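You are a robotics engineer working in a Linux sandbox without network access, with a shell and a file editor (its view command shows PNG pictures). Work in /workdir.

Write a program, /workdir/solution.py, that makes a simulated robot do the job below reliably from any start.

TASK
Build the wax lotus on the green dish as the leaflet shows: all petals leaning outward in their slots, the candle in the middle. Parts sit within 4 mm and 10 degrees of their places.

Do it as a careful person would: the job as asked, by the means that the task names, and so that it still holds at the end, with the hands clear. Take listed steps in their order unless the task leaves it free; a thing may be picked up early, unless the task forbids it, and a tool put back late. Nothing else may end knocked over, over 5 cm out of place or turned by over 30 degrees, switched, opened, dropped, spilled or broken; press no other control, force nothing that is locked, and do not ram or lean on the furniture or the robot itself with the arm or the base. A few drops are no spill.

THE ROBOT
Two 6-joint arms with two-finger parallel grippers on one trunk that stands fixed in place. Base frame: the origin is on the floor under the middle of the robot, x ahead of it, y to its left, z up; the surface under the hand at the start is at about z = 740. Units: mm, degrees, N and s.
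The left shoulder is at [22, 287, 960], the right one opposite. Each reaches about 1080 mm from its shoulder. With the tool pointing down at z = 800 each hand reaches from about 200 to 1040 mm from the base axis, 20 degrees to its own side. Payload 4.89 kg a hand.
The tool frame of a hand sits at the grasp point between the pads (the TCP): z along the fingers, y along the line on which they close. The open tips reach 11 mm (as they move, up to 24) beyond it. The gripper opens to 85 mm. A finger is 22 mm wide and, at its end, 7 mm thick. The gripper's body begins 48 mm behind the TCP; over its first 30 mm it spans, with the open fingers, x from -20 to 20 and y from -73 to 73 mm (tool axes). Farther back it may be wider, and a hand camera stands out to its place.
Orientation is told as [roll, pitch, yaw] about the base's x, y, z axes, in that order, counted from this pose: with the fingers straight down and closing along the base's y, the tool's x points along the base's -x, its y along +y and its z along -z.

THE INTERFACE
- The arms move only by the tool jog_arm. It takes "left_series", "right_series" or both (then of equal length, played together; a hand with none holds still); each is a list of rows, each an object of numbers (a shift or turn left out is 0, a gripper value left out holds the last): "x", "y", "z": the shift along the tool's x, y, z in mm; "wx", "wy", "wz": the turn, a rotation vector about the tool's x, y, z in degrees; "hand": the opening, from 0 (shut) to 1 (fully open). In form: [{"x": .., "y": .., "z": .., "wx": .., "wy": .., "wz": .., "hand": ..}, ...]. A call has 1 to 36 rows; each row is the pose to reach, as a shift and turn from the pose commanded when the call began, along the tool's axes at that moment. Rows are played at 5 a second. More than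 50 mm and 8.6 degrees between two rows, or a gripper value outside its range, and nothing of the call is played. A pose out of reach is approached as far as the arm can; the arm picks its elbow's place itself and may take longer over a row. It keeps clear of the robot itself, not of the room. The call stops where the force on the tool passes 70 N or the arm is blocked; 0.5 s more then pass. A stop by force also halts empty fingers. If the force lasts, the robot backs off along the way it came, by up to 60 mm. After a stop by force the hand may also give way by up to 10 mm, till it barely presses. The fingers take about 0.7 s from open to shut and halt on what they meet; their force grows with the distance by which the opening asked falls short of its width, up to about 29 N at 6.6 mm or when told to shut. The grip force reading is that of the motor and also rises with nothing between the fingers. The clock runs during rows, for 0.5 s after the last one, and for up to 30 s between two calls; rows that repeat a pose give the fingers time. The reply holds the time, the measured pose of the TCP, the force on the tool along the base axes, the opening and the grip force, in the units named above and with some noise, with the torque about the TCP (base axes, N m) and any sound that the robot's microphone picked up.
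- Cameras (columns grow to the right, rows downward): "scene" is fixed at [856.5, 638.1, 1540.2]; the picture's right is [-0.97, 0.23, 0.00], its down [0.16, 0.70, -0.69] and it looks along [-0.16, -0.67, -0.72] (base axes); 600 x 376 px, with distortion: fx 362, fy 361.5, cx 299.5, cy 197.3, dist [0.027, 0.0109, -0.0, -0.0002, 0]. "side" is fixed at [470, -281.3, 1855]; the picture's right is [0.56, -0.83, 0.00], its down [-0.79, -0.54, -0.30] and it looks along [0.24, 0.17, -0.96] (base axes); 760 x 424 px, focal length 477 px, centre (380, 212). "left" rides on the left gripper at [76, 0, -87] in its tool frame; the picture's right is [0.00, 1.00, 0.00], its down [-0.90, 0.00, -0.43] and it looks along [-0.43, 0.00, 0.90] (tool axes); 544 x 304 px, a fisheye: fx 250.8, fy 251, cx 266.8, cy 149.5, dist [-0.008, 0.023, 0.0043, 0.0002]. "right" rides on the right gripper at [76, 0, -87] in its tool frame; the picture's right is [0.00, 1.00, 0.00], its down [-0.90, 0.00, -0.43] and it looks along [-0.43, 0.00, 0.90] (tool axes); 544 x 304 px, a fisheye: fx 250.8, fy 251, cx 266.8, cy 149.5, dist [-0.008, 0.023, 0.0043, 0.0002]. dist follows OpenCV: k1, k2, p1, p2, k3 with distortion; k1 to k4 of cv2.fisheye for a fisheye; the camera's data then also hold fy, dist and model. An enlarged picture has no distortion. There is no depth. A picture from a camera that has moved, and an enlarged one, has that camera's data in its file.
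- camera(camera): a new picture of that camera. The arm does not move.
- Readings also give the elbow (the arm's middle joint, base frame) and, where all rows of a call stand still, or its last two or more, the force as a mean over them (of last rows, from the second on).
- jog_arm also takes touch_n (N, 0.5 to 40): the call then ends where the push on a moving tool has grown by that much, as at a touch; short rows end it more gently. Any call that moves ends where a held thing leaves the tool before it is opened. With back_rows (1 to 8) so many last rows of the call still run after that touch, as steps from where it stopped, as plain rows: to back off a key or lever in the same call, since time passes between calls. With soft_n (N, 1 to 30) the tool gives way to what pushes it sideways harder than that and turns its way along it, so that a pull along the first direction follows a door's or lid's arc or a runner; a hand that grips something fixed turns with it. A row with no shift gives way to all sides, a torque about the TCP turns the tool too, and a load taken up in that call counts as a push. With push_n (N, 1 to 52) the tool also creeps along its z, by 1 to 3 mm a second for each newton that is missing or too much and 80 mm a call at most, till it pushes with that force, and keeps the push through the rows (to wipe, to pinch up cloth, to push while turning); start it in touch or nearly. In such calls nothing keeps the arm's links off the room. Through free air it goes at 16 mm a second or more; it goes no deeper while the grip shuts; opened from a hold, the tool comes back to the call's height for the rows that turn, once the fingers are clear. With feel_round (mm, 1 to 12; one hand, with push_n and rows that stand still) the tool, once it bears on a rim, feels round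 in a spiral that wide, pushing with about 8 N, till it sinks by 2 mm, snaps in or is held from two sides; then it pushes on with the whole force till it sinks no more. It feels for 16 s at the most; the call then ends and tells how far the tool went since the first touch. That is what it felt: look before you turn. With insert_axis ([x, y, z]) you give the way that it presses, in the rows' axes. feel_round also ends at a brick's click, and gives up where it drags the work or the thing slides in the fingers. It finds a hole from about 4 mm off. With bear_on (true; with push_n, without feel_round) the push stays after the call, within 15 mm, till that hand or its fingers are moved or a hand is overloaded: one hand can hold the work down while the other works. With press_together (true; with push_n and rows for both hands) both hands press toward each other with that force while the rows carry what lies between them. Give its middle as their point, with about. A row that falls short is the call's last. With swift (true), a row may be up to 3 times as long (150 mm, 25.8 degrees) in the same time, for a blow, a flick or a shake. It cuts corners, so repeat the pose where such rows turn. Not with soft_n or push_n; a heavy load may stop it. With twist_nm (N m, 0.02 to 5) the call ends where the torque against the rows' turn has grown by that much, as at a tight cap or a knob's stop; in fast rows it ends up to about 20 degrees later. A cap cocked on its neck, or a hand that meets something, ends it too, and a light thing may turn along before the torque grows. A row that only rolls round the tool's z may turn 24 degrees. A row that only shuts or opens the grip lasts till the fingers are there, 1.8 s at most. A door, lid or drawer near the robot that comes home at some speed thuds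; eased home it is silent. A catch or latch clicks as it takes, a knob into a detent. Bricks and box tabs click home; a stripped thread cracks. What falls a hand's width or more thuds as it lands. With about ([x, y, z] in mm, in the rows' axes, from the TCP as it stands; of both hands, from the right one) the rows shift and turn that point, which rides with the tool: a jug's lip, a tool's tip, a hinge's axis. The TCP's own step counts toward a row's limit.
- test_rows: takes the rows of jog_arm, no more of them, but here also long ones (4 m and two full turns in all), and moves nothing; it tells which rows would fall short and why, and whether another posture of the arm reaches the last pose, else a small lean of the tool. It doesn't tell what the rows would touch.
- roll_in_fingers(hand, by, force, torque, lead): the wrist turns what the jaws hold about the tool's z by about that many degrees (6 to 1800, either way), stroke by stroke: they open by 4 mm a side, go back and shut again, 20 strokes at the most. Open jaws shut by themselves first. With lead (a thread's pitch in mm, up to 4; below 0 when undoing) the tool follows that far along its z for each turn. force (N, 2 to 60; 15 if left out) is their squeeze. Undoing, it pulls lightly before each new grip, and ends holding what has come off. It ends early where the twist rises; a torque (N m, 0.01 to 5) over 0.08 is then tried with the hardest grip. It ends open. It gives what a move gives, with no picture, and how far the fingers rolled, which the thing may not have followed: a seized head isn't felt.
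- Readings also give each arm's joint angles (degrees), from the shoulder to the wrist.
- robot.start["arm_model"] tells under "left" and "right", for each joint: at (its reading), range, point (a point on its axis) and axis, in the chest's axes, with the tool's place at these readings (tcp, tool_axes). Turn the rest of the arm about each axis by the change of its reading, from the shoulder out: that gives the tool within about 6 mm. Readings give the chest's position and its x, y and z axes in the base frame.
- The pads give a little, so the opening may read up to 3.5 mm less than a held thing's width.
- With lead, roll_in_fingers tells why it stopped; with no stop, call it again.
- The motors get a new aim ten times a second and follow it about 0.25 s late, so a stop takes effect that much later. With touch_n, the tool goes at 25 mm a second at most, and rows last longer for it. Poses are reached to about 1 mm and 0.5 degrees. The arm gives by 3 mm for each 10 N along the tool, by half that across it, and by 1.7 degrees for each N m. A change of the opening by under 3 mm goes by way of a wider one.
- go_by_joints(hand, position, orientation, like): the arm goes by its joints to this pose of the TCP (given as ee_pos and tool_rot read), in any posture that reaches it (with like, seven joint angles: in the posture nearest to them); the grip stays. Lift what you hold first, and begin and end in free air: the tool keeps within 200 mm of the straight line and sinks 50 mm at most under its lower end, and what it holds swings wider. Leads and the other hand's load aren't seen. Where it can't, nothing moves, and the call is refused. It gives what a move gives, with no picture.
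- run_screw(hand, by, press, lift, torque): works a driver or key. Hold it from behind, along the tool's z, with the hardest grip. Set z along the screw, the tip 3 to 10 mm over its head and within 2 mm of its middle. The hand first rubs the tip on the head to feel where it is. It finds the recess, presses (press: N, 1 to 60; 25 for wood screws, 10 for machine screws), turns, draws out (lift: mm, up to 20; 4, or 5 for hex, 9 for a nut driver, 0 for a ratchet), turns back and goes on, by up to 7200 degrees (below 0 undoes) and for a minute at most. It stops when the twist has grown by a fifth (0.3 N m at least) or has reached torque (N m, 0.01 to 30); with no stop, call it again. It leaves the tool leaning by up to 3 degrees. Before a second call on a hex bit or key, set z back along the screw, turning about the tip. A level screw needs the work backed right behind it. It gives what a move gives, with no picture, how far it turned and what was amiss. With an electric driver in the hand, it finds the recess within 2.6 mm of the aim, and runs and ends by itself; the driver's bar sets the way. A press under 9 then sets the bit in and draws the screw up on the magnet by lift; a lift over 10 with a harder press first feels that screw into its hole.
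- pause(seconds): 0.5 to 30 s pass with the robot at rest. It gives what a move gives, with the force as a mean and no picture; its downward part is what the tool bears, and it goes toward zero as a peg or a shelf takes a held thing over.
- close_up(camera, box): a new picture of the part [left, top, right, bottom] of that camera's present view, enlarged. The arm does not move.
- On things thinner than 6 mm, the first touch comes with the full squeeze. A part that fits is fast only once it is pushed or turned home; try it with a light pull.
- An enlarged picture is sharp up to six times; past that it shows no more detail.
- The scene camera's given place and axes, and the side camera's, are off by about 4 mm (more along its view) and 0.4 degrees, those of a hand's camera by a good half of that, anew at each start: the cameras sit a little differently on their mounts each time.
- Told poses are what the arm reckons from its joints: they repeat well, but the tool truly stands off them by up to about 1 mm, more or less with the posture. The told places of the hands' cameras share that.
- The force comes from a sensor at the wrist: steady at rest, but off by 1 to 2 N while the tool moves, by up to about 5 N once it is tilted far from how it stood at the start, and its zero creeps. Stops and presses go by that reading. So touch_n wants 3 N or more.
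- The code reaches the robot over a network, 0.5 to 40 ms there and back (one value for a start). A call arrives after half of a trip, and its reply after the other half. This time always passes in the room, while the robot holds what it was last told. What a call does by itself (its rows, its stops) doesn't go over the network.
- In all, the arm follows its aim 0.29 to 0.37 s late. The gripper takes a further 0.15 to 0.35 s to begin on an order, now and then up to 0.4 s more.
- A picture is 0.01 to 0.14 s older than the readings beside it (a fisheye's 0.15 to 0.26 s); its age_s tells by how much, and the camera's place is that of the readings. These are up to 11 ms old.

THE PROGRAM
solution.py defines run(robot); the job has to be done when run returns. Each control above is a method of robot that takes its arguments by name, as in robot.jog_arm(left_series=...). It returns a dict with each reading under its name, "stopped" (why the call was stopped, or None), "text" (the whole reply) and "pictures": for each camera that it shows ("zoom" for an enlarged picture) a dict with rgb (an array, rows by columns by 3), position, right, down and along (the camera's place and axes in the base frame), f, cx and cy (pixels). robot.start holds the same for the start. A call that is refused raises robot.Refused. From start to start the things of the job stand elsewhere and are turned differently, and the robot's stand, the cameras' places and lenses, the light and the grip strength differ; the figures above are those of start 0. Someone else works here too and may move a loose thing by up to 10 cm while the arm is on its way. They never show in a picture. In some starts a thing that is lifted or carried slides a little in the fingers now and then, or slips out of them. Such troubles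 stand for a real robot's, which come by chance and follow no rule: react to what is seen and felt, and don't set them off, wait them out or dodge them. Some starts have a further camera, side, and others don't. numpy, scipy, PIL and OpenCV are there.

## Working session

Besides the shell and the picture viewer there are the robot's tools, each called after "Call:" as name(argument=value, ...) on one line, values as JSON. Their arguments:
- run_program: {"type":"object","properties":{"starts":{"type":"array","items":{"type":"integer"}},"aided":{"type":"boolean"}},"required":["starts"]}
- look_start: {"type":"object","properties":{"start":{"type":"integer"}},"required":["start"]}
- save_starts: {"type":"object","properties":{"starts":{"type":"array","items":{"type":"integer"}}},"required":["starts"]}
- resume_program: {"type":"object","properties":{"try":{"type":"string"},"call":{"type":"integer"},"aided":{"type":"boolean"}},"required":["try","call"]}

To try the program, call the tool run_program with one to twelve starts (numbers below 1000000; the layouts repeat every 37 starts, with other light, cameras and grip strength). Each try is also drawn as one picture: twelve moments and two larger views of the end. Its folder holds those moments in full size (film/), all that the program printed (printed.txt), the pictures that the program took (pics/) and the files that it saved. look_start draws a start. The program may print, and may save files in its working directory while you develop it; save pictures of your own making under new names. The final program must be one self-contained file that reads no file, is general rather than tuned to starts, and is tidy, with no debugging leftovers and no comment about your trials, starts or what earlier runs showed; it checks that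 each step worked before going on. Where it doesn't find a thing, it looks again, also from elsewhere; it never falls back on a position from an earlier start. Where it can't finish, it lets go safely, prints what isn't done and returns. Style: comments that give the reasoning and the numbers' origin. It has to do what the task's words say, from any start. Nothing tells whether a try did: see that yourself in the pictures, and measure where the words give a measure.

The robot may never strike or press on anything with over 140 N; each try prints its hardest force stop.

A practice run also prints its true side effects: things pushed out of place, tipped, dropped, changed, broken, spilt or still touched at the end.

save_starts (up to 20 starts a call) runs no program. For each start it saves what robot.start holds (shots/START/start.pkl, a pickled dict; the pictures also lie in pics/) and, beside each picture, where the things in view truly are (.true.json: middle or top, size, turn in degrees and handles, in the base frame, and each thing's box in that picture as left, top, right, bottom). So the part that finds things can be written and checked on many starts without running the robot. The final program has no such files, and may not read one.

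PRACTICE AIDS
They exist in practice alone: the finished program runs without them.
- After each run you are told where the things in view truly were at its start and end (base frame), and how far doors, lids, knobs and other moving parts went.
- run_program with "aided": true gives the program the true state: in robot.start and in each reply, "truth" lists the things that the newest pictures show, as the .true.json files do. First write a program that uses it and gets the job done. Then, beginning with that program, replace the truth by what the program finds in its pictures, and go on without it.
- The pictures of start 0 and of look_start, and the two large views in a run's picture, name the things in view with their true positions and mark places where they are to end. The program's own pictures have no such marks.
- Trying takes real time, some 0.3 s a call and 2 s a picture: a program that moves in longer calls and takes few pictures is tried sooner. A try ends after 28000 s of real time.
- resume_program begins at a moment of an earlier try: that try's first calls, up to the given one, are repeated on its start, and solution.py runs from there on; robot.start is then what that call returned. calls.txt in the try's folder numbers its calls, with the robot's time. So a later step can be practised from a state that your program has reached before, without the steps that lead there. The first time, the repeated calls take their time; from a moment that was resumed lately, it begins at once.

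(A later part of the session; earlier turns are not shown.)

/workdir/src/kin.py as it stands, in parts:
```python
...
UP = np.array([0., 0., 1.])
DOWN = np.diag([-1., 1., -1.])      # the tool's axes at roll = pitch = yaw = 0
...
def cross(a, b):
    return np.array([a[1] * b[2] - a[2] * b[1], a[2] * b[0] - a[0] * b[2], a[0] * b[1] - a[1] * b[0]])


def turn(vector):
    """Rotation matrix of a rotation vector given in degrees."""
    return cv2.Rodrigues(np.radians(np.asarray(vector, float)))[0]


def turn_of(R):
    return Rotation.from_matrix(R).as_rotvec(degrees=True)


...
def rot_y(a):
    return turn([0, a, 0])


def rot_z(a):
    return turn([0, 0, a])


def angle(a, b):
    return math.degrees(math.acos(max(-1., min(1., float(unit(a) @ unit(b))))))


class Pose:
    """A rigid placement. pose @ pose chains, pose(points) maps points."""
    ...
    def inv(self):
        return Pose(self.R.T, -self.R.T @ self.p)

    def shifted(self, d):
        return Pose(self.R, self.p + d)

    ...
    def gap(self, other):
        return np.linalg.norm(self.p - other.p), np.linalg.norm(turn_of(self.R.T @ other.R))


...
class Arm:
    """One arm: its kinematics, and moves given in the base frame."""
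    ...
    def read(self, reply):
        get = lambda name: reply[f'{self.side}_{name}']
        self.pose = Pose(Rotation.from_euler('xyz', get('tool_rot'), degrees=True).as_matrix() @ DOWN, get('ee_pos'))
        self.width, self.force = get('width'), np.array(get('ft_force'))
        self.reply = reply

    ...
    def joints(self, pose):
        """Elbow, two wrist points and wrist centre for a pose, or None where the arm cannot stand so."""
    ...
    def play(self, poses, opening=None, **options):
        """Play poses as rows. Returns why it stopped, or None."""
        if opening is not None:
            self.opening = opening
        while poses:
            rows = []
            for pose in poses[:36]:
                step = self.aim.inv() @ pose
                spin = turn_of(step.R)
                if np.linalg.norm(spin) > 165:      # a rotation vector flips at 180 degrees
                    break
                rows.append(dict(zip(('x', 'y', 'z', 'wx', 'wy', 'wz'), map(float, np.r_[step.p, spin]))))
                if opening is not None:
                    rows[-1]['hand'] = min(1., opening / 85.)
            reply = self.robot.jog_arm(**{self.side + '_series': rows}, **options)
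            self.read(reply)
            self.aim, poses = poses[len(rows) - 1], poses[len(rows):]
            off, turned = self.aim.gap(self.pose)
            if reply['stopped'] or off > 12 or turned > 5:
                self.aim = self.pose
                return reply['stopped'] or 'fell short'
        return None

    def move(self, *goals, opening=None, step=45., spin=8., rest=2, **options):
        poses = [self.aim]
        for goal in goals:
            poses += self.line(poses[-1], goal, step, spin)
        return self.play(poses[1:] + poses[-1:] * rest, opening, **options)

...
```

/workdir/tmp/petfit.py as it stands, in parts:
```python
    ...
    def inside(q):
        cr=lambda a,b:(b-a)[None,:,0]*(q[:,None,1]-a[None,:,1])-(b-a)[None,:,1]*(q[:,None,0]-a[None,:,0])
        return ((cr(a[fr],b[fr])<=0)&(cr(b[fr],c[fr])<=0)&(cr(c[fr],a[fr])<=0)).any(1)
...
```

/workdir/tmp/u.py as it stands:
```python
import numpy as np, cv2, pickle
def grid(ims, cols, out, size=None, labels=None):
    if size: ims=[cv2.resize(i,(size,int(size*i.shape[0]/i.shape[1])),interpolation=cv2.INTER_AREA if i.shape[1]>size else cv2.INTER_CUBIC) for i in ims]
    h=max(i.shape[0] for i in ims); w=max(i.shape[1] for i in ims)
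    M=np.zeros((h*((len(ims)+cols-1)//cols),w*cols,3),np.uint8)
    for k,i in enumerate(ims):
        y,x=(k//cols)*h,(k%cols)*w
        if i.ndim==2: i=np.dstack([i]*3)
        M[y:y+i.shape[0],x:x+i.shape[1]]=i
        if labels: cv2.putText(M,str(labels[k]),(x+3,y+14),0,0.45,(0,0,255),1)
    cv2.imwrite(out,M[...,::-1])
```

View /workdir/tmp/o.png

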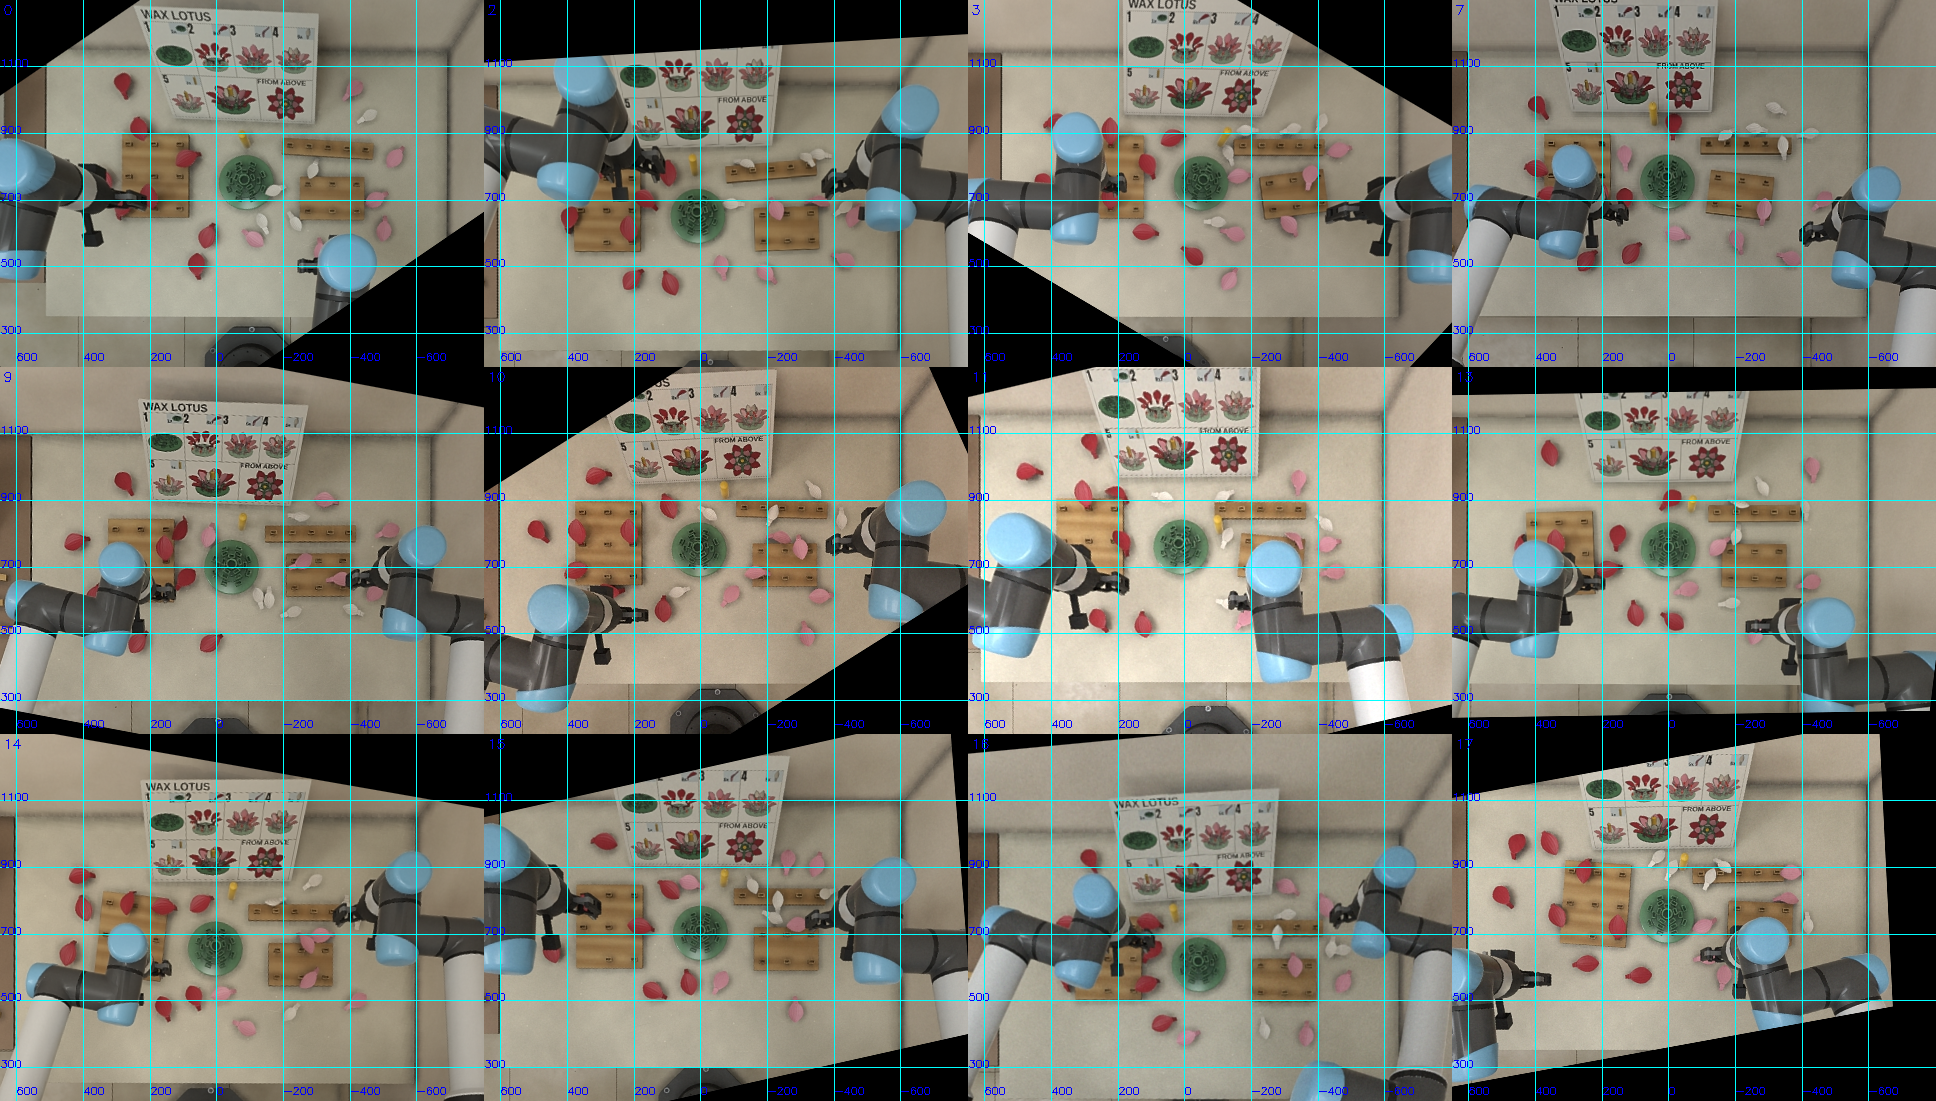

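```bash
cd /workdir; python3 - <<'E'
s=open('src/kin.py').read()
s=s.replace("""            self.aim, poses = poses[len(rows) - 1], poses[len(rows):]
            off, turned = self.aim.gap(self.pose)
            if reply['stopped'] or off > 12 or turned > 5:
                self.aim = self.pose
                return reply['stopped'] or 'fell short'
        return None
""","""            self.aim, poses = poses[len(rows) - 1], poses[len(rows):]
            off, turned = self.aim.gap(self.pose)
            if reply['stopped'] or off > 12 or turned > 5:
                self.aim = self.pose
                return reply['stopped'] or 'fell short'
        # Rows count from the robot's own aim, which creeps from call to call; at rest the reading tells it.
        self.aim = self.pose
        return None
""")
open('src/kin.py','w').write(s)
E
cat > src/cam.py <<'E'


# ---------------------------------------------------------------- pictures
TABLE = 740.
# The hand camera in the tool frame: its axes are the picture's right, its down and the line of view.
CAMERA = Pose(np.array([[0, 1., 0], [-0.9023, 0, -0.4311], [-0.4311, 0, 0.9023]]).T, [76., 0, -87.])


class View:
    """An enlarged (hence undistorted) picture with the place that it was taken from."""

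    def __init__(self, picture, mount=None, tool=None, width=85.):
        self.rgb = cv2.GaussianBlur(picture['rgb'].astype(np.float32), (0, 0), 0.7)
        self.told = Pose(np.c_[picture['right'], picture['down'], picture['along']], picture['position'])
        self.pose = self.told @ (mount or Pose())
        self.f, self.centre = picture['f'], np.array([picture['cx'], picture['cy']])
        self.size = np.array(self.rgb.shape[1::-1])
        self.tool, self.width = tool, width

    def project(self, points):
        local = (points - self.pose.p) @ self.pose.R
        return local[..., :2] / np.maximum(local[..., 2:], 1.) * self.f + self.centre

    def lift(self, pixels, height):
        """Where the rays of these pixels meet a level plane."""
        flat = (np.asarray(pixels, float) - self.centre) / self.f
        rays = np.concatenate([flat, np.ones_like(flat[..., :1])], -1) @ self.pose.R.T
        return self.pose.p + rays * (height - self.pose.p[2]) / rays[..., 2:]

    def scale(self, point):
        """Pixels per mm at a point."""
        return self.f / max((point - self.pose.p) @ self.pose.R[:, 2], 1.)

    def holds(self, pixels, margin=2):
        return ((pixels >= margin) & (pixels < self.size - 1 - margin)).all(-1)

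    def sample(self, pixels, image=None):
        pixels = np.ascontiguousarray(pixels, np.float32)
        return cv2.remap(self.rgb if image is None else image, pixels, None, cv2.INTER_LINEAR,
                         borderMode=cv2.BORDER_REPLICATE)


class Eye:
    """A hand's camera. mount is its true place relative to the told one."""

    def __init__(self, arm):
        self.arm, self.mount = arm, Pose()
        self.lens = arm.robot.start['pictures'][arm.side]

    def zoom(self, box):
        rows, columns = self.lens['rgb'].shape[:2]
        left, top = int(np.clip(box[0], 0, columns - 30)), int(np.clip(box[1], 0, rows - 30))
        box = [left, top, int(np.clip(box[2], left + 25, columns - 1)), int(np.clip(box[3], top + 25, rows - 1))]
        picture = self.arm.robot.close_up(camera=self.arm.side, box=box)['pictures']['zoom']
        LOG.append(('view', self.arm.side, picture, self.arm.pose.R, self.arm.pose.p, self.arm.width))  # DEBUG
        return View(picture, self.mount, self.arm.pose, self.arm.width)

    def look(self, point, radius):
        """An enlarged picture of a ball around a point."""
        local = (self.arm.pose @ CAMERA).inv()(point)
        off = math.hypot(local[0], local[1]) + 1e-6
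        # The fisheye's terms are tiny: the distance from the picture's centre is f times the angle.
        u, v = self.lens['f'] * math.atan2(off, local[2]) * local[:2] / off + [self.lens['cx'], self.lens['cy']]
        half = self.lens['f'] * math.atan2(radius, np.linalg.norm(local))
        return self.zoom([u - half, v - half, u + half, v + half])


def viewpoint(point, yaw, slant, distance, above=8.):
    """The tool pose whose camera sees a point from this far, slant degrees off the vertical.

    The point comes to lie `above` degrees over the picture's centre, clear of the fingers."""
    R = rot_z(yaw) @ rot_y(25.5 - above - slant) @ DOWN
    ray = rot_z(yaw) @ rot_y(-slant) @ -UP
    return Pose(R, point - ray * distance - R @ CAMERA.p)


def greenness(rgb):
    return np.log((rgb[..., 1] + 6) / (rgb[..., 0] + 6))


def find_edges(view, pixels, normals, reach, score):
    """Search along each normal for the best edge. Returns its offset in pixels and its score.

    score(inside, outside) rates the colours one pixel to either side of each candidate."""
    steps = np.arange(-reach - 1.5, reach + 1.51, 0.5)
    colours = view.sample(pixels[:, None] + normals[:, None] * steps[:, None])
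    rating = score(colours[:, :-4], colours[:, 4:])
    peak = (rating[:, 1:-1] >= rating[:, :-2]) & (rating[:, 1:-1] > rating[:, 2:])
    offsets = steps[3:-3]
    best = np.argmax(peak * rating[:, 1:-1] * (1 - 0.4 * (offsets / reach) ** 2), 1)
    rows = np.arange(len(pixels))
    a, b, c = (rating[rows, best + k] for k in range(3))
    fine = np.clip(0.25 * (a - c) / np.minimum(a - 2 * b + c, -1e-6), -0.25, 0.25)
    return offsets[best] + fine, b * peak[rows, best] * view.holds(pixels, reach + 2)
E
cat > src/dish.py <<'E'


# ---------------------------------------------------------------- the dish
# Measured in close pictures. Per ring of slots: radius, height of the rims, first slot's bearing, count.
RINGS = {'red': (55., 23., 22.5, 8), 'pink': (39., 31., 30., 6), 'white': (24.5, 39., 0., 5)}
SLOT_OUT, SLOT_IN = (9.5, 5.6), (7.5, 3.55)         # half width and half depth of a slot's rim
SOCKET_OUT, SOCKET_IN, SOCKET_TOP = 15.55, 11.2, 45.5
DISH_RADIUS = 80.


def slots_of(kind):
    """Each slot's mouth in the dish's frame, with y pointing outward."""
    radius, height, first, count = RINGS[kind]
    return [Pose(rot_z(first + 360 * k / count - 90)) @ Pose(p=[0, radius, height]) for k in range(count)]


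def rim_samples():
    """Points on the edges of all rims, each with the level direction that leads off the rim."""
    points, outward = [], []
    for mouth in (slot for kind in RINGS for slot in slots_of(kind)):
        for (a, b), way in ((SLOT_OUT, 1), (SLOT_IN, -1)):
            for side in (1, -1):
                points += [mouth([t * a, side * b, 0]) for t in (-.7, -.25, .25, .7)]
                points += [mouth([side * a, t * b, 0]) for t in (-.45, .45)]
                outward += [mouth.R[:, 1] * side * way] * 4 + [mouth.R[:, 0] * side * way] * 2
    for radius, way in ((SOCKET_OUT, 1), (SOCKET_IN, -1)):
        for bearing in range(0, 360, 12):
            points.append(rot_z(bearing) @ [radius, 0, SOCKET_TOP])
            outward.append(rot_z(bearing) @ [way, 0, 0])
    return np.array(points), np.array(outward)


RIM_POINTS, RIM_OUTWARD = rim_samples()


def rim_score(inside, outside):
    """A rim's top is lit, the walls beside it are darker, and all of it is green."""
    green = np.minimum(greenness(inside), greenness(outside)) > 0.03
    return green * np.maximum(np.log((inside[..., 1] + 15) / (outside[..., 1] + 15)), 0)


def rim_edges(view, dish, reach_mm):
    """The rim samples found in a view: their index, where they were found, and the edge's normal."""
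    points, outward = dish(RIM_POINTS), RIM_OUTWARD @ dish.R.T
    pixels = view.project(points)
    along = view.project(points + np.cross(outward, UP) * 0.1) - pixels
    normals = along[:, ::-1] * [1, -1] / np.linalg.norm(along, axis=1)[:, None]
    normals *= np.sign(((view.project(points + outward * 0.1) - pixels) * normals).sum(1))[:, None]
    offsets, scores = find_edges(view, pixels, normals, max(2., reach_mm * view.scale(dish.p)), rim_score)
    found = np.nonzero(scores > 0.06)[0]
    return found, (pixels + normals * offsets[:, None])[found], normals[found]


def search_dish(view, near, reach=30):
    """The dish's pose to about 1 mm, by trying all turns of the slots' pattern on a plan view."""
    half = 70 + reach
    grid = np.stack(np.meshgrid(np.arange(-half, half + 1.), np.arange(-half, half + 1.), [0.]), -1)[:, :, 0]
    shade = np.log(view.rgb[..., 1] + 15)
    detail = np.tanh(6 * (shade - cv2.GaussianBlur(shade, (0, 0), 2 * view.scale(near))))
    detail *= greenness(view.rgb) > 0.03
    heights = np.unique(RIM_POINTS[:, 2])
    plans = [view.sample(view.project(grid + [near[0], near[1], near[2] + h]), detail) for h in heights]
    best = (-np.inf, None)
    for yaw in np.arange(-180, 180, 1.5):
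        total = 0
        for height, plan in zip(heights, plans):
            ring = RIM_POINTS[:, 2] == height
            pattern = np.zeros((141, 141), np.float32)
            for step in (-1, 1):                    # 1 mm onto the rim is light, 1 mm off it dark
                at = np.round((RIM_POINTS[ring] + step * RIM_OUTWARD[ring]) @ rot_z(yaw).T + 70).astype(int)
                np.add.at(pattern, (at[:, 1], at[:, 0]), -step)
            total = total + cv2.matchTemplate(plan, pattern, cv2.TM_CCORR)
        _, score, _, (u, v) = cv2.minMaxLoc(total)
        if score > best[0]:
            best = (score, Pose(rot_z(yaw), near + [u - reach, v - reach, 0]))
    return best[1]


def fit_dish(views, dish, mount=None, reaches=(1.8, 1.2, 0.8)):
    """Refine the level dish's pose, and with it the camera's mount if one is given.

    Returns the pose, the mount, and how many rim samples per view agree with them."""
    def unpack(x):
        return Pose(rot_z(x[3]) @ dish.R, dish.p + x[:3]), mount and mount @ Pose(turn(x[7:]), x[4:7])

    def misses(x):
        pose, held = unpack(x)
        out = []
        for view, (found, pixels, normals) in zip(views, edges):
            if held:
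                view.pose = view.told @ held
            out.append(((view.project(pose(RIM_POINTS[found])) - pixels) * normals).sum(1) / view.scale(pose.p))
        return np.concatenate(out)

    weights = np.array([.01, .01, .02, .01] + ([.02] * 3 + [.2] * 3 if mount else []))
    for reach in reaches:
        edges = [rim_edges(view, dish, reach) for view in views]
        x = least_squares(lambda x: np.r_[misses(x), x * weights], 0 * weights, loss='cauchy',
                          f_scale=reach / 4, max_nfev=12).x
        agreeing = (np.abs(misses(x)) < 0.3).sum() / len(views)
        dish, mount = unpack(x)
    return dish, mount, agreeing


def green_spot(view):
    """The middle of the largest green patch at the dish's height, or None."""
    mask = cv2.morphologyEx((greenness(view.rgb) > 0.15).astype(np.uint8) * (view.rgb[..., 1] > 25) *
                            (view.rgb[..., 1] > view.rgb[..., 2] * 1.1), cv2.MORPH_OPEN, np.ones((2, 2)))
    count, labels = cv2.connectedComponents(mask)
    best = (2500., None)                            # the dish covers 20000 square mm, its prints 3000 at most
    for k in range(1, count):
        pixels = np.argwhere(labels == k)[:, ::-1]
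        if len(pixels) > 40:
            points = view.lift(pixels, TABLE + 20)
            middle = points.mean(0)
            area = len(pixels) / view.scale(middle) ** 2
            if area > best[0] and 350 < middle[0] < 950 and abs(middle[1]) < 400:
                outline = cv2.convexHull(points[:, :2].astype(np.float32))
                best = (area, np.array([*cv2.minEnclosingCircle(outline)[0], TABLE]))
    return best[1]
E
cat > src/head.py <<'E'
import math
import pickle, time  # DEBUG

import cv2
import numpy as np
from scipy.optimize import least_squares
from scipy.spatial import ConvexHull, cKDTree
from scipy.spatial.transform import Rotation
LOG = []  # DEBUG

E
cat > src/ex5.py <<'E'
def run(robot):
    t0 = time.time()
    arms = [Arm(robot, 'left'), Arm(robot, 'right')]
    eyes = [Eye(a) for a in arms]
    park = lambda a: Pose(DOWN, [430, -a.sign * 330, 1050])
    for a in arms: a.move(park(a))
    near = None
    for a, e in zip(arms[::-1], eyes[::-1]):
        if near is None:
            a.move(viewpoint(np.array([680, -50, TABLE]), 0, 5, 450, 13))
            v = e.zoom([120, 0, 420, 180]); near = green_spot(v); print('near', near)
        views = []
        for yaw, slant, dist in [(0, 0, 230), (0, 35, 260), (80, 25, 240), (-80, 25, 240)]:
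            T = viewpoint(near + [0, 0, 30], yaw, slant, dist)
            print(a.side, yaw, a.joints(T) is not None, a.move(T, rest=3))
            views.append(e.look(near + [0, 0, 30], 85))
        dish = search_dish(views[0], near); print(dish.p, turn_of(dish.R))
        d0, _, n = fit_dish(views[:1], dish); print(d0.p, turn_of(d0.R), n)
        dish, e.mount, n = fit_dish(views, d0, Pose(), (4, 3, 2, 1.2, .8))
        print(a.side, dish.p.round(2), turn_of(dish.R).round(2), e.mount.p.round(2), turn_of(e.mount.R).round(2), n)
        for iy, y in enumerate((130, 380)):
            rows = [(-240, 0), (20, 5), (270, 22)]
            for x, slant in rows[::1 - 2 * iy]:
                T = viewpoint(near + [x, -a.sign * y, 0], 0, slant, 420 / math.cos(math.radians(slant)), 13.5)
                print(x, y, T.p.round(), a.joints(T) is not None, a.move(T, rest=2))
                e.zoom([120, 0, 414, 180])
        a.move(park(a))
    pickle.dump(LOG, open('log.pkl', 'wb')); print(time.time() - t0)
E
cat src/head.py src/kin.py src/cam.py src/dish.py src/ex5.py > solution.py
```

```text
(no output)
```

Call:
run_program(starts=[0,11,16])

```text
start 0: the program ran to its end; ended at 72 s after 46 calls; force stops 0; side effects: none; picture: runs/007_start0/film.png
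truly, at the start (base frame, mm): large red petal middle [700.0, 175.0, 777.0], turned -90.0 degrees; large red petal middle [501.0, 49.0, 742.0], turned -85.0 degrees; large red petal middle [594.0, 17.0, 742.0], turned 68.0 degrees; large red petal middle [764.0, 331.0, 742.0], turned 116.0 degrees; large red petal middle [819.0, 77.0, 748.0], turned 28.0 degrees; large red petal middle [1039.0, 269.0, 742.0], turned -84.0 degrees; large red petal middle [910.0, 220.0, 748.0], turned 107.0 degrees; large red petal middle [674.0, 266.0, 748.0], turned -121.0 degrees; medium pink petal middle [1028.0, -411.0, 742.0], turned -136.0 degrees; medium pink petal middle [617.0, -505.0, 742.0], turned 83.0 degrees; medium pink petal middle [831.0, -540.0, 742.0], turned 52.0 degrees; medium pink petal middle [587.0, -114.0, 742.0], turned 144.0 degrees; medium pink petal middle [550.0, -317.0, 742.0], turned 98.0 degrees; medium pink petal middle [705.0, -484.0, 742.0], turned 29.0 degrees; small white petal middle [637.0, -238.0, 743.0], turned 122.0 degrees; small white petal middle [794.0, -295.0, 749.0], turned 69.0 degrees
truly, at the end (base frame, mm): large red petal middle [700.0, 175.0, 777.0], turned -90.0 degrees; large red petal middle [501.0, 49.0, 742.0], turned -85.0 degrees; large red petal middle [594.0, 17.0, 742.0], turned 68.0 degrees; large red petal middle [764.0, 331.0, 742.0], turned 116.0 degrees; large red petal middle [819.0, 77.0, 748.0], turned 28.0 degrees; large red petal middle [1039.0, 269.0, 742.0], turned -84.0 degrees; large red petal middle [910.0, 220.0, 748.0], turned 107.0 degrees; large red petal middle [674.0, 266.0, 748.0], turned -121.0 degrees; medium pink petal middle [1028.0, -411.0, 742.0], turned -136.0 degrees; medium pink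 petal middle [617.0, -505.0, 742.0], turned 83.0 degrees; medium pink petal middle [831.0, -540.0, 742.0], turned 52.0 degrees; medium pink petal middle [587.0, -114.0, 742.0], turned 144.0 degrees; medium pink petal middle [550.0, -317.0, 742.0], turned 98.0 degrees; medium pink petal middle [705.0, -484.0, 742.0], turned 29.0 degrees; small white petal middle [637.0, -238.0, 743.0], turned 122.0 degrees; small white petal middle [794.0, -295.0, 749.0], turned 69.0 degrees
near [747.16064453 -91.5418396  740.        ]
right 0 True None
right 0 True None
right 80 True None
right -80 True None
[748.16064453 -95.5418396  740.        ] [0. 0. 0.]
[748.34411541 -95.21865725 738.29162759] [ 0.          0.         -0.02478748] 451.0
right [749.17 -94.93 741.49] [ 0.    0.   -0.33] [ 1.52  2.41 -3.03] [ 0.26 -0.33  0.23] 423.25
-240 130 [ 563. -222. 1059.] True None
20 130 [ 795. -222. 1064.] True None
270 130 [ 937. -222. 1088.] False fell short
270 380 [ 937. -472. 1088.] True None
20 380 [ 795. -472. 1064.] True None
-240 380 [ 563. -472. 1059.] True None
left 0 False fell short
left 0 True None
left 80 True None
left -80 True None
[751.16064453 -94.5418396  740.        ] [0. 0. 0.]
[749.95927047 -93.43481519 746.16280873] [ 0.          0.         -0.09382629] 434.0
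left [750.06 -93.34 743.61] [ 0.    0.   -0.31] [ 0.42 -0.6   1.8 ] [-0.09 -0.03  0.21] 406.25
-240 130 [ 563.   38. 1059.] True None
20 130 [ 795.   38. 1064.] False None
270 130 [ 937.   38. 1088.] False fell short
270 380 [ 937.  288. 1088.] False None
20 380 [ 795.  288. 1064.] True None
-240 380 [ 563.  288. 1059.] True None
107.57985496520996

start 11: the program ran to its end; ended at 73 s after 46 calls; force stops 0; side effects: none; picture: runs/007_start11/film.png
truly, at the start (base frame, mm): large red petal middle [523.0, 116.0, 742.0], turned 99.0 degrees; large red petal middle [761.0, 181.0, 751.0], turned -60.0 degrees; large red petal middle [694.0, 476.0, 742.0], turned 96.0 degrees; large red petal middle [1055.0, 270.0, 742.0], turned -73.0 degrees; large red petal middle [903.0, 196.0, 743.0], turned -31.0 degrees; large red petal middle [971.0, 456.0, 742.0], turned 3.0 degrees; large red petal middle [890.0, 275.0, 777.0], turned -90.0 degrees; large red petal middle [534.0, 246.0, 742.0], turned -58.0 degrees; medium pink petal middle [537.0, -183.0, 742.0], turned -132.0 degrees; medium pink petal middle [563.0, -238.0, 742.0], turned -58.0 degrees; medium pink petal middle [677.0, -446.0, 742.0], turned -173.0 degrees; medium pink petal middle [946.0, -344.0, 742.0], turned -92.0 degrees; medium pink petal middle [761.0, -435.0, 742.0], turned 17.0 degrees; medium pink petal middle [768.0, -329.0, 756.0], turned -68.0 degrees; small white petal middle [902.0, 61.0, 743.0], turned 164.0 degrees; small white petal middle [781.0, -130.0, 743.0], turned -113.0 degrees
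truly, at the end (base frame, mm): large red petal middle [523.0, 116.0, 742.0], turned 99.0 degrees; large red petal middle [761.0, 181.0, 751.0], turned -60.0 degrees; large red petal middle [694.0, 476.0, 742.0], turned 96.0 degrees; large red petal middle [1055.0, 270.0, 742.0], turned -73.0 degrees; large red petal middle [903.0, 196.0, 743.0], turned -31.0 degrees; large red petal middle [971.0, 456.0, 742.0], turned 3.0 degrees; large red petal middle [890.0, 275.0, 777.0], turned -90.0 degrees; large red petal middle [534.0, 246.0, 742.0], turned -58.0 degrees; medium pink petal middle [537.0, -183.0, 742.0], turned -132.0 degrees; medium pink petal middle [563.0, -238.0, 742.0], turned -58.0 degrees; medium pink petal middle [677.0, -446.0, 742.0], turned -173.0 degrees; medium pink petal middle [946.0, -344.0, 742.0], turned -92.0 degrees; medium pink petal middle [761.0, -435.0, 742.0], turned 17.0 degrees; medium pink petal middle [768.0, -329.0, 756.0], turned -68.0 degrees; small white petal middle [902.0, 61.0, 743.0], turned 164.0 degrees; small white petal middle [781.0, -130.0, 743.0], turned -113.0 degrees
near [748.81176758   5.82834673 740.        ]
right 0 False fell short
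right 0 True None
right 80 True None
right -80 True None
[750.81176758   5.82834673 740.        ] [0. 0. 0.]
[750.39719325   5.28847927 739.59703922] [ 0.          0.         -0.01763026] 466.0
right [750.95   6.66 741.95] [0.   0.   1.37] [-2.33 -1.13 -0.61] [-0.42  0.81 -1.16] 338.75
-240 130 [ 565. -124. 1059.] True None
20 130 [ 797. -124. 1064.] True None
270 130 [ 939. -124. 1088.] False fell short
270 380 [ 939. -374. 1088.] False None
20 380 [ 797. -374. 1064.] True None
-240 380 [ 565. -374. 1059.] True None
left 0 False None
left 0 True None
left 80 True None
left -80 True None
[750.81176758   3.82834673 740.        ] [0. 0. 0.]
[750.98654414   3.57911421 735.95210981] [0.         0.         0.02454052] 474.0
left [751.42   4.12 742.38] [ 0.    0.   -0.64] [ 1.19  1.26 -5.54] [-0.   -0.21  0.43] 422.25
-240 130 [ 565.  136. 1059.] True None
20 130 [ 797.  136. 1064.] True None
270 130 [ 939.  136. 1088.] False fell short
270 380 [ 939.  386. 1088.] True None
20 380 [ 797.  386. 1064.] True None
-240 380 [ 565.  386. 1059.] True None
107.14516258239746

start 16: the program ran to its end; ended at 72 s after 46 calls; force stops 0; side effects: none; picture: runs/007_start16/film.png
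truly, at the start (base frame, mm): large red petal middle [714.0, 347.0, 754.0], turned 176.0 degrees; large red petal middle [539.0, 107.0, 754.0], turned 25.0 degrees; large red petal middle [630.0, 366.0, 742.0], turned 163.0 degrees; large red petal middle [427.0, 59.0, 742.0], turned 20.0 degrees; large red petal middle [640.0, 95.0, 742.0], turned -129.0 degrees; large red petal middle [560.0, 341.0, 743.0], turned -94.0 degrees; large red petal middle [911.0, 279.0, 742.0], turned -66.0 degrees; large red petal middle [722.0, 100.0, 748.0], turned -10.0 degrees; medium pink petal middle [553.0, -480.0, 742.0], turned 59.0 degrees; medium pink petal middle [831.0, -310.0, 742.0], turned -25.0 degrees; medium pink petal middle [386.0, -14.0, 742.0], turned 24.0 degrees; medium pink petal middle [781.0, -421.0, 742.0], turned 111.0 degrees; medium pink petal middle [601.0, -330.0, 748.0], turned 97.0 degrees; medium pink petal middle [397.0, -366.0, 742.0], turned 85.0 degrees; small white petal middle [751.0, -303.0, 743.0], turned -170.0 degrees; small white petal middle [681.0, -279.0, 755.0], turned 90.0 degrees
truly, at the end (base frame, mm): large red petal middle [714.0, 347.0, 754.0], turned 176.0 degrees; large red petal middle [539.0, 107.0, 754.0], turned 25.0 degrees; large red petal middle [630.0, 366.0, 742.0], turned 163.0 degrees; large red petal middle [427.0, 59.0, 742.0], turned 20.0 degrees; large red petal middle [640.0, 95.0, 742.0], turned -129.0 degrees; large red petal middle [560.0, 341.0, 743.0], turned -94.0 degrees; large red petal middle [911.0, 279.0, 742.0], turned -66.0 degrees; large red petal middle [722.0, 100.0, 748.0], turned -10.0 degrees; medium pink petal middle [553.0, -480.0, 742.0], turned 59.0 degrees; medium pink petal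 middle [831.0, -310.0, 742.0], turned -25.0 degrees; medium pink petal middle [386.0, -14.0, 742.0], turned 24.0 degrees; medium pink petal middle [781.0, -421.0, 742.0], turned 111.0 degrees; medium pink petal middle [601.0, -330.0, 748.0], turned 97.0 degrees; medium pink petal middle [397.0, -366.0, 742.0], turned 85.0 degrees; small white petal middle [751.0, -303.0, 743.0], turned -170.0 degrees; small white petal middle [681.0, -279.0, 755.0], turned 90.0 degrees
near [605.18511963 -42.03308868 740.        ]
right 0 True None
right 0 True None
right 80 True None
right -80 True None
[601.18511963 -43.03308868 740.        ] [0. 0. 0.]
[601.32783955 -42.82484844 739.84720537] [ 0.          0.         -0.20550981] 469.0
right [599.82 -43.71 742.82] [0.   0.   0.26] [-2.7  -0.78 -3.08] [ 0.08  0.54 -0.36] 440.25
-240 130 [ 421. -172. 1059.] True None
20 130 [ 653. -172. 1064.] True None
270 130 [ 795. -172. 1088.] True None
270 380 [ 795. -422. 1088.] True None
20 380 [ 653. -422. 1064.] True None
-240 380 [ 421. -422. 1059.] True None
left 0 True None
left 0 True None
left 80 True None
left -80 True None
[598.18511963 -44.03308868 740.        ] [0. 0. 0.]
[598.60591989 -44.15384009 744.83904063] [0.         0.         0.15823458] 470.0
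left [600.94 -44.12 742.33] [0.   0.   1.46] [-2.46  1.94  2.68] [ 0.    0.85 -1.06] 432.5
-240 130 [ 421.   88. 1059.] True None
20 130 [ 653.   88. 1064.] True None
270 130 [ 795.   88. 1088.] True None
270 380 [ 795.  338. 1088.] True None
20 380 [ 653.  338. 1064.] True None
-240 380 [ 421.  338. 1059.] True None
107.47846293449402
```

```bash
cd /workdir; ls runs; cat > tmp/t.py <<'E'
import sys,glob; sys.path[:0]=['tmp']
from u import *
L=pickle.load(open(glob.glob('runs/*start11/log.pkl')[0],'rb'))
ims=[l[2]['rgb'] for l in L]; print([ (l[2]['rgb'].shape,l[2]['f']) for l in L][:6])
grid([ims[i] for i in [0,5,6,7,8,9,10,15,16,17,18,19]],4,'tmp/o.png',size=450)
E
python3 tmp/t.py
```

```text
002_start1
003_start0
004_start0
005_start0
006_start0
007_start0
007_start11
007_start16
[((544, 544, 3), 345.5), ((544, 544, 3), 741.3), ((544, 544, 3), 772.1), ((544, 544, 3), 703.0), ((544, 544, 3), 703.0), ((544, 544, 3), 354.8)]
```

View /workdir/tmp/o.png

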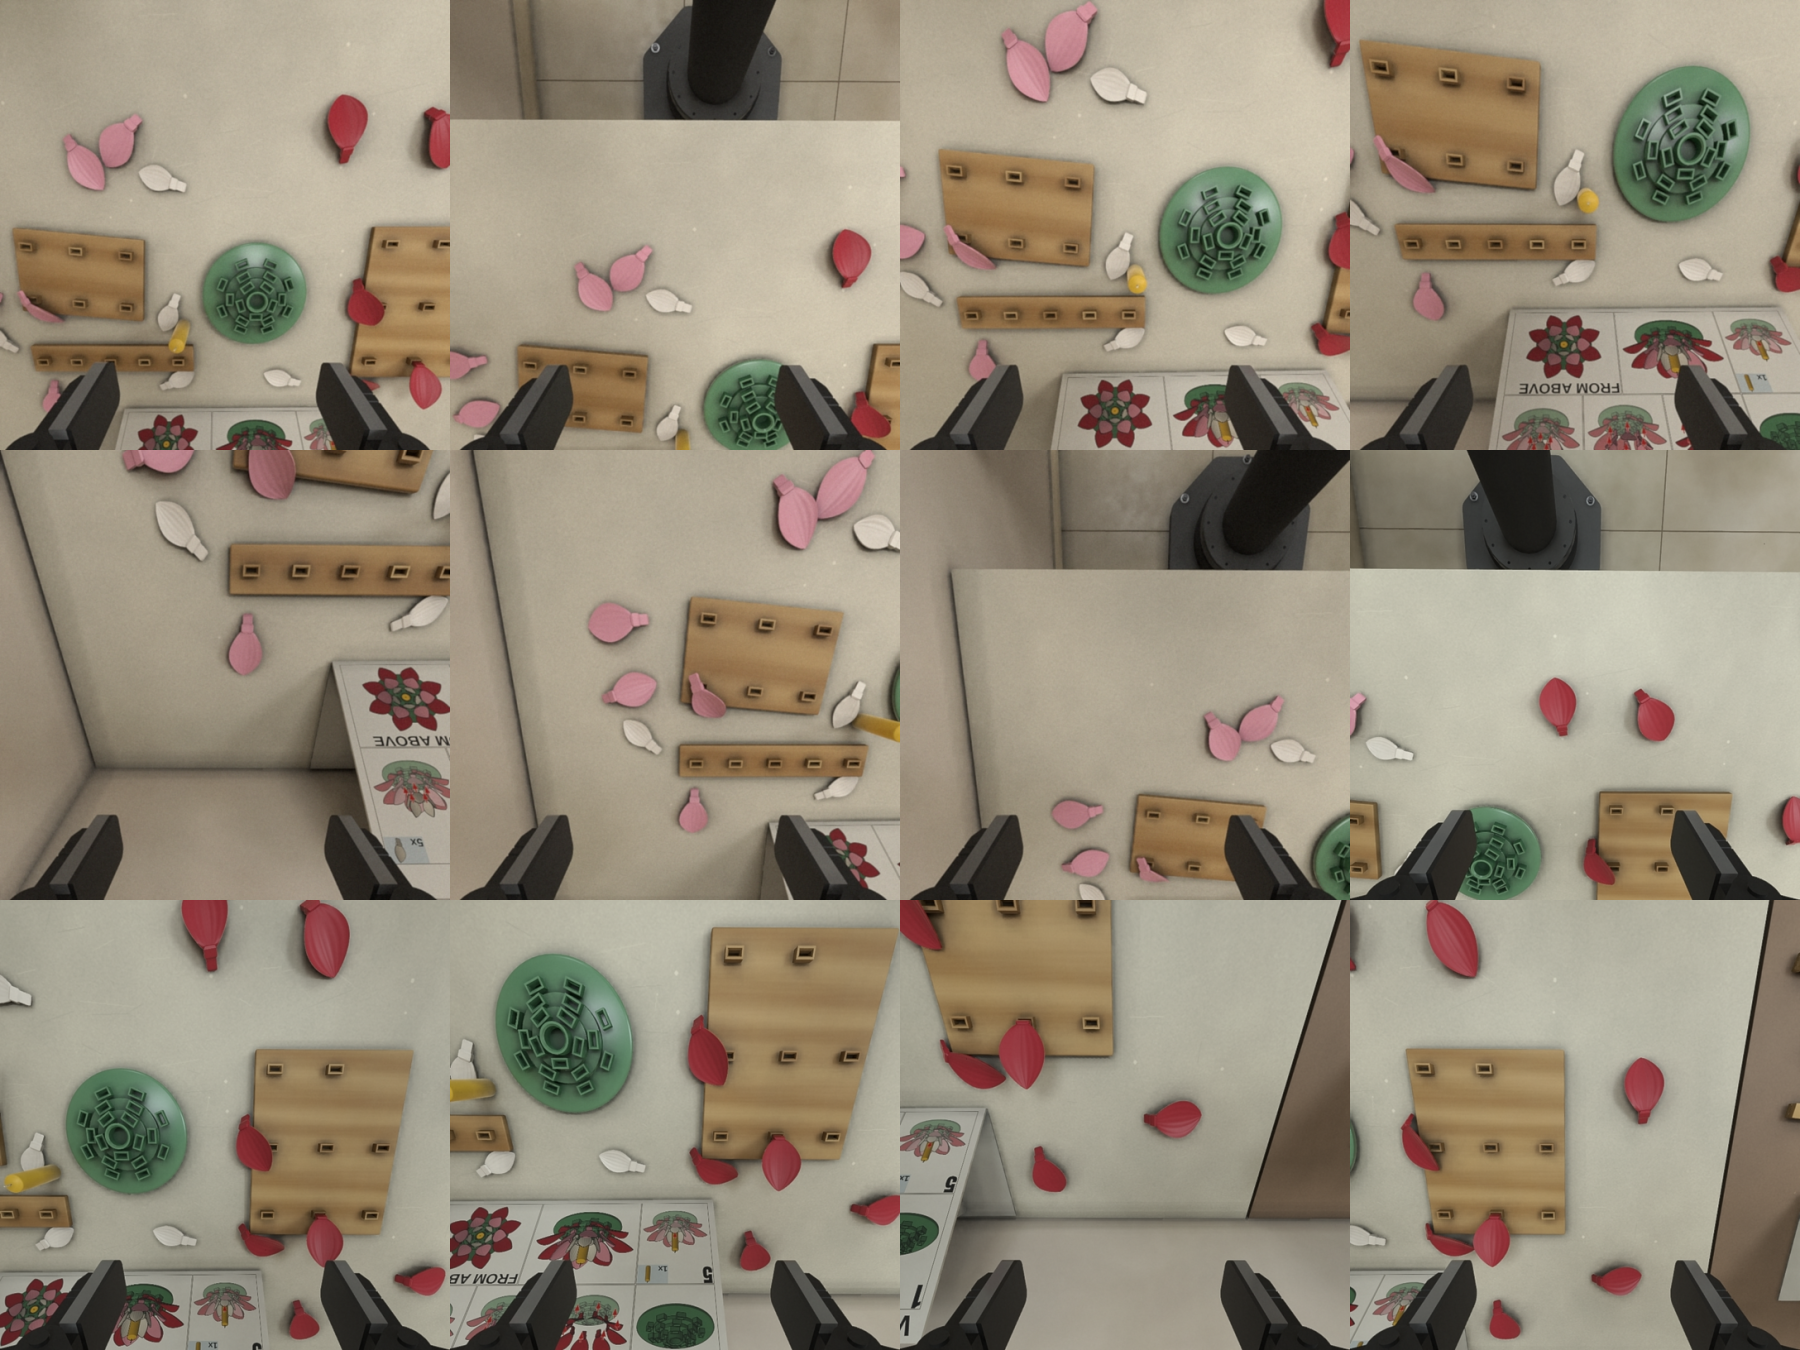

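```bash
cd /workdir; python3 - <<'E'
s=open('src/cam.py').read()
s+='''

def solve(misses, spread, noise, start=None, rounds=4):
    """Robust least squares: misses(x) is good to `noise`, and x is expected within `spread` of zero."""
    x = np.zeros(len(spread)) if start is None else start
    for k in range(rounds):
        miss = misses(x)
        if k == 0:
            slope = np.stack([(misses(x + step) - miss) / 0.01 for step in 0.01 * np.eye(len(x))], 1)
        weighted = slope.T / (noise ** 2 + miss ** 2)
        x = x - np.linalg.solve(weighted @ slope + np.diag(spread ** -2.), weighted @ miss + x / spread ** 2)
    return x
'''
open('src/cam.py','w').write(s)
s=open('src/dish.py').read()
s=s.replace("(55., 23., 22.5, 8), 'pink': (39., 31., 30., 6), 'white': (24.5, 39., 0., 5)","(55., 25., 22.5, 8), 'pink': (39., 33., 30., 6), 'white': (24.5, 41., 0., 5)").replace("11.2, 45.5","11.2, 47.5")
a=s.index('def fit_dish');b=s.index('def green_spot')
s=s[:a]+'''def fit_dish(views, dish, calibrate=False, reaches=(1.8, 1.2, 0.8)):
    """Refine the level dish's pose; with calibrate, the mount of the camera that took the views as well.

    Returns the pose, the mount, and how many rim samples per view agree with them."""
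    def unpack(x):
        pose = Pose(rot_z(x[3]) @ dish.R, np.r_[dish.p[:2], TABLE] + x[:3])
        if not calibrate:
            return pose, None
        mount = Pose(turn(x[7:10]), x[4:7])
        for view, slack in zip(views, x[10:].reshape(-1, 3)):
            view.pose = (view.told @ mount).shifted(slack)
        return pose, mount

    def misses(x):
        pose = unpack(x)[0]
        return np.concatenate([((view.project(pose(RIM_POINTS[found])) - pixels) * normals).sum(1) / view.scale(pose.p)
                               for view, (found, pixels, normals) in zip(views, edges)])

    # A mount is off by some 2 mm and 0.25 degrees, and each posture of the arm by some 0.4 mm.
    spread = np.array([30, 30, 0.7, 20] + ([2.2] * 3 + [0.25] * 3 + [0.4] * 3 * len(views) if calibrate else []))
    x = 0 * spread
    for reach in reaches:
        edges = [rim_edges(view, unpack(x)[0], reach) for view in views]
        x = solve(misses, spread, reach / 2.5, x)
    return *unpack(x), (np.abs(misses(x)) < 0.3).sum() / len(views)


'''+s[b:]
open('src/dish.py','w').write(s)
s=open('src/head.py').read().replace("from scipy.optimize import least_squares\n","")
open('src/head.py','w').write(s)
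E
cat > src/ex5.py <<'E'
def run(robot):
    t0 = time.time()
    arms = [Arm(robot, 'left'), Arm(robot, 'right')]
    eyes = [Eye(a) for a in arms]
    park = lambda a: Pose(DOWN, [430, -a.sign * 330, 1050])
    def reach(a, P, yaw, slant, dist, above=8):
        for s in range(slant, 60, 4):
            T = viewpoint(P, yaw, s, dist, above)
            if a.joints(T) is not None: return T
    for a in arms: a.move(park(a))
    near = None
    for a, e in zip(arms[::-1], eyes[::-1]):
        if near is None:
            a.move(viewpoint(np.array([680, -50, TABLE]), 0, 5, 450, 13))
            v = e.zoom([120, 0, 420, 180]); near = green_spot(v)
        views = []
        for yaw, slant, dist in [(0, 5, 230), (0, 40, 240), (75, 30, 220), (-75, 30, 220)]:
            T = reach(a, near + [0, 0, 30], yaw + 25 * a.sign, slant, dist)
            a.move(T, rest=3)
            views.append(e.look(near + [0, 0, 30], 85))
        for iy, y in enumerate((130, 360)):
            rows = [(-200, 0), (30, 5), (270, 22)]
            for x, slant in rows[::1 - 2 * iy]:
                P = near + [x, -a.sign * y, 0]
                T = reach(a, P, 20 * a.sign * (1 - iy), slant, 400 / math.cos(math.radians(slant)), 5)
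                a.move(T, rest=2)
                e.zoom([122, 0, 412, 280])
        a.move(park(a))
    pickle.dump(LOG, open('log.pkl', 'wb')); print(time.time() - t0)
E
cat src/head.py src/kin.py src/cam.py src/dish.py src/ex5.py > solution.py
```

```text
(no output)
```

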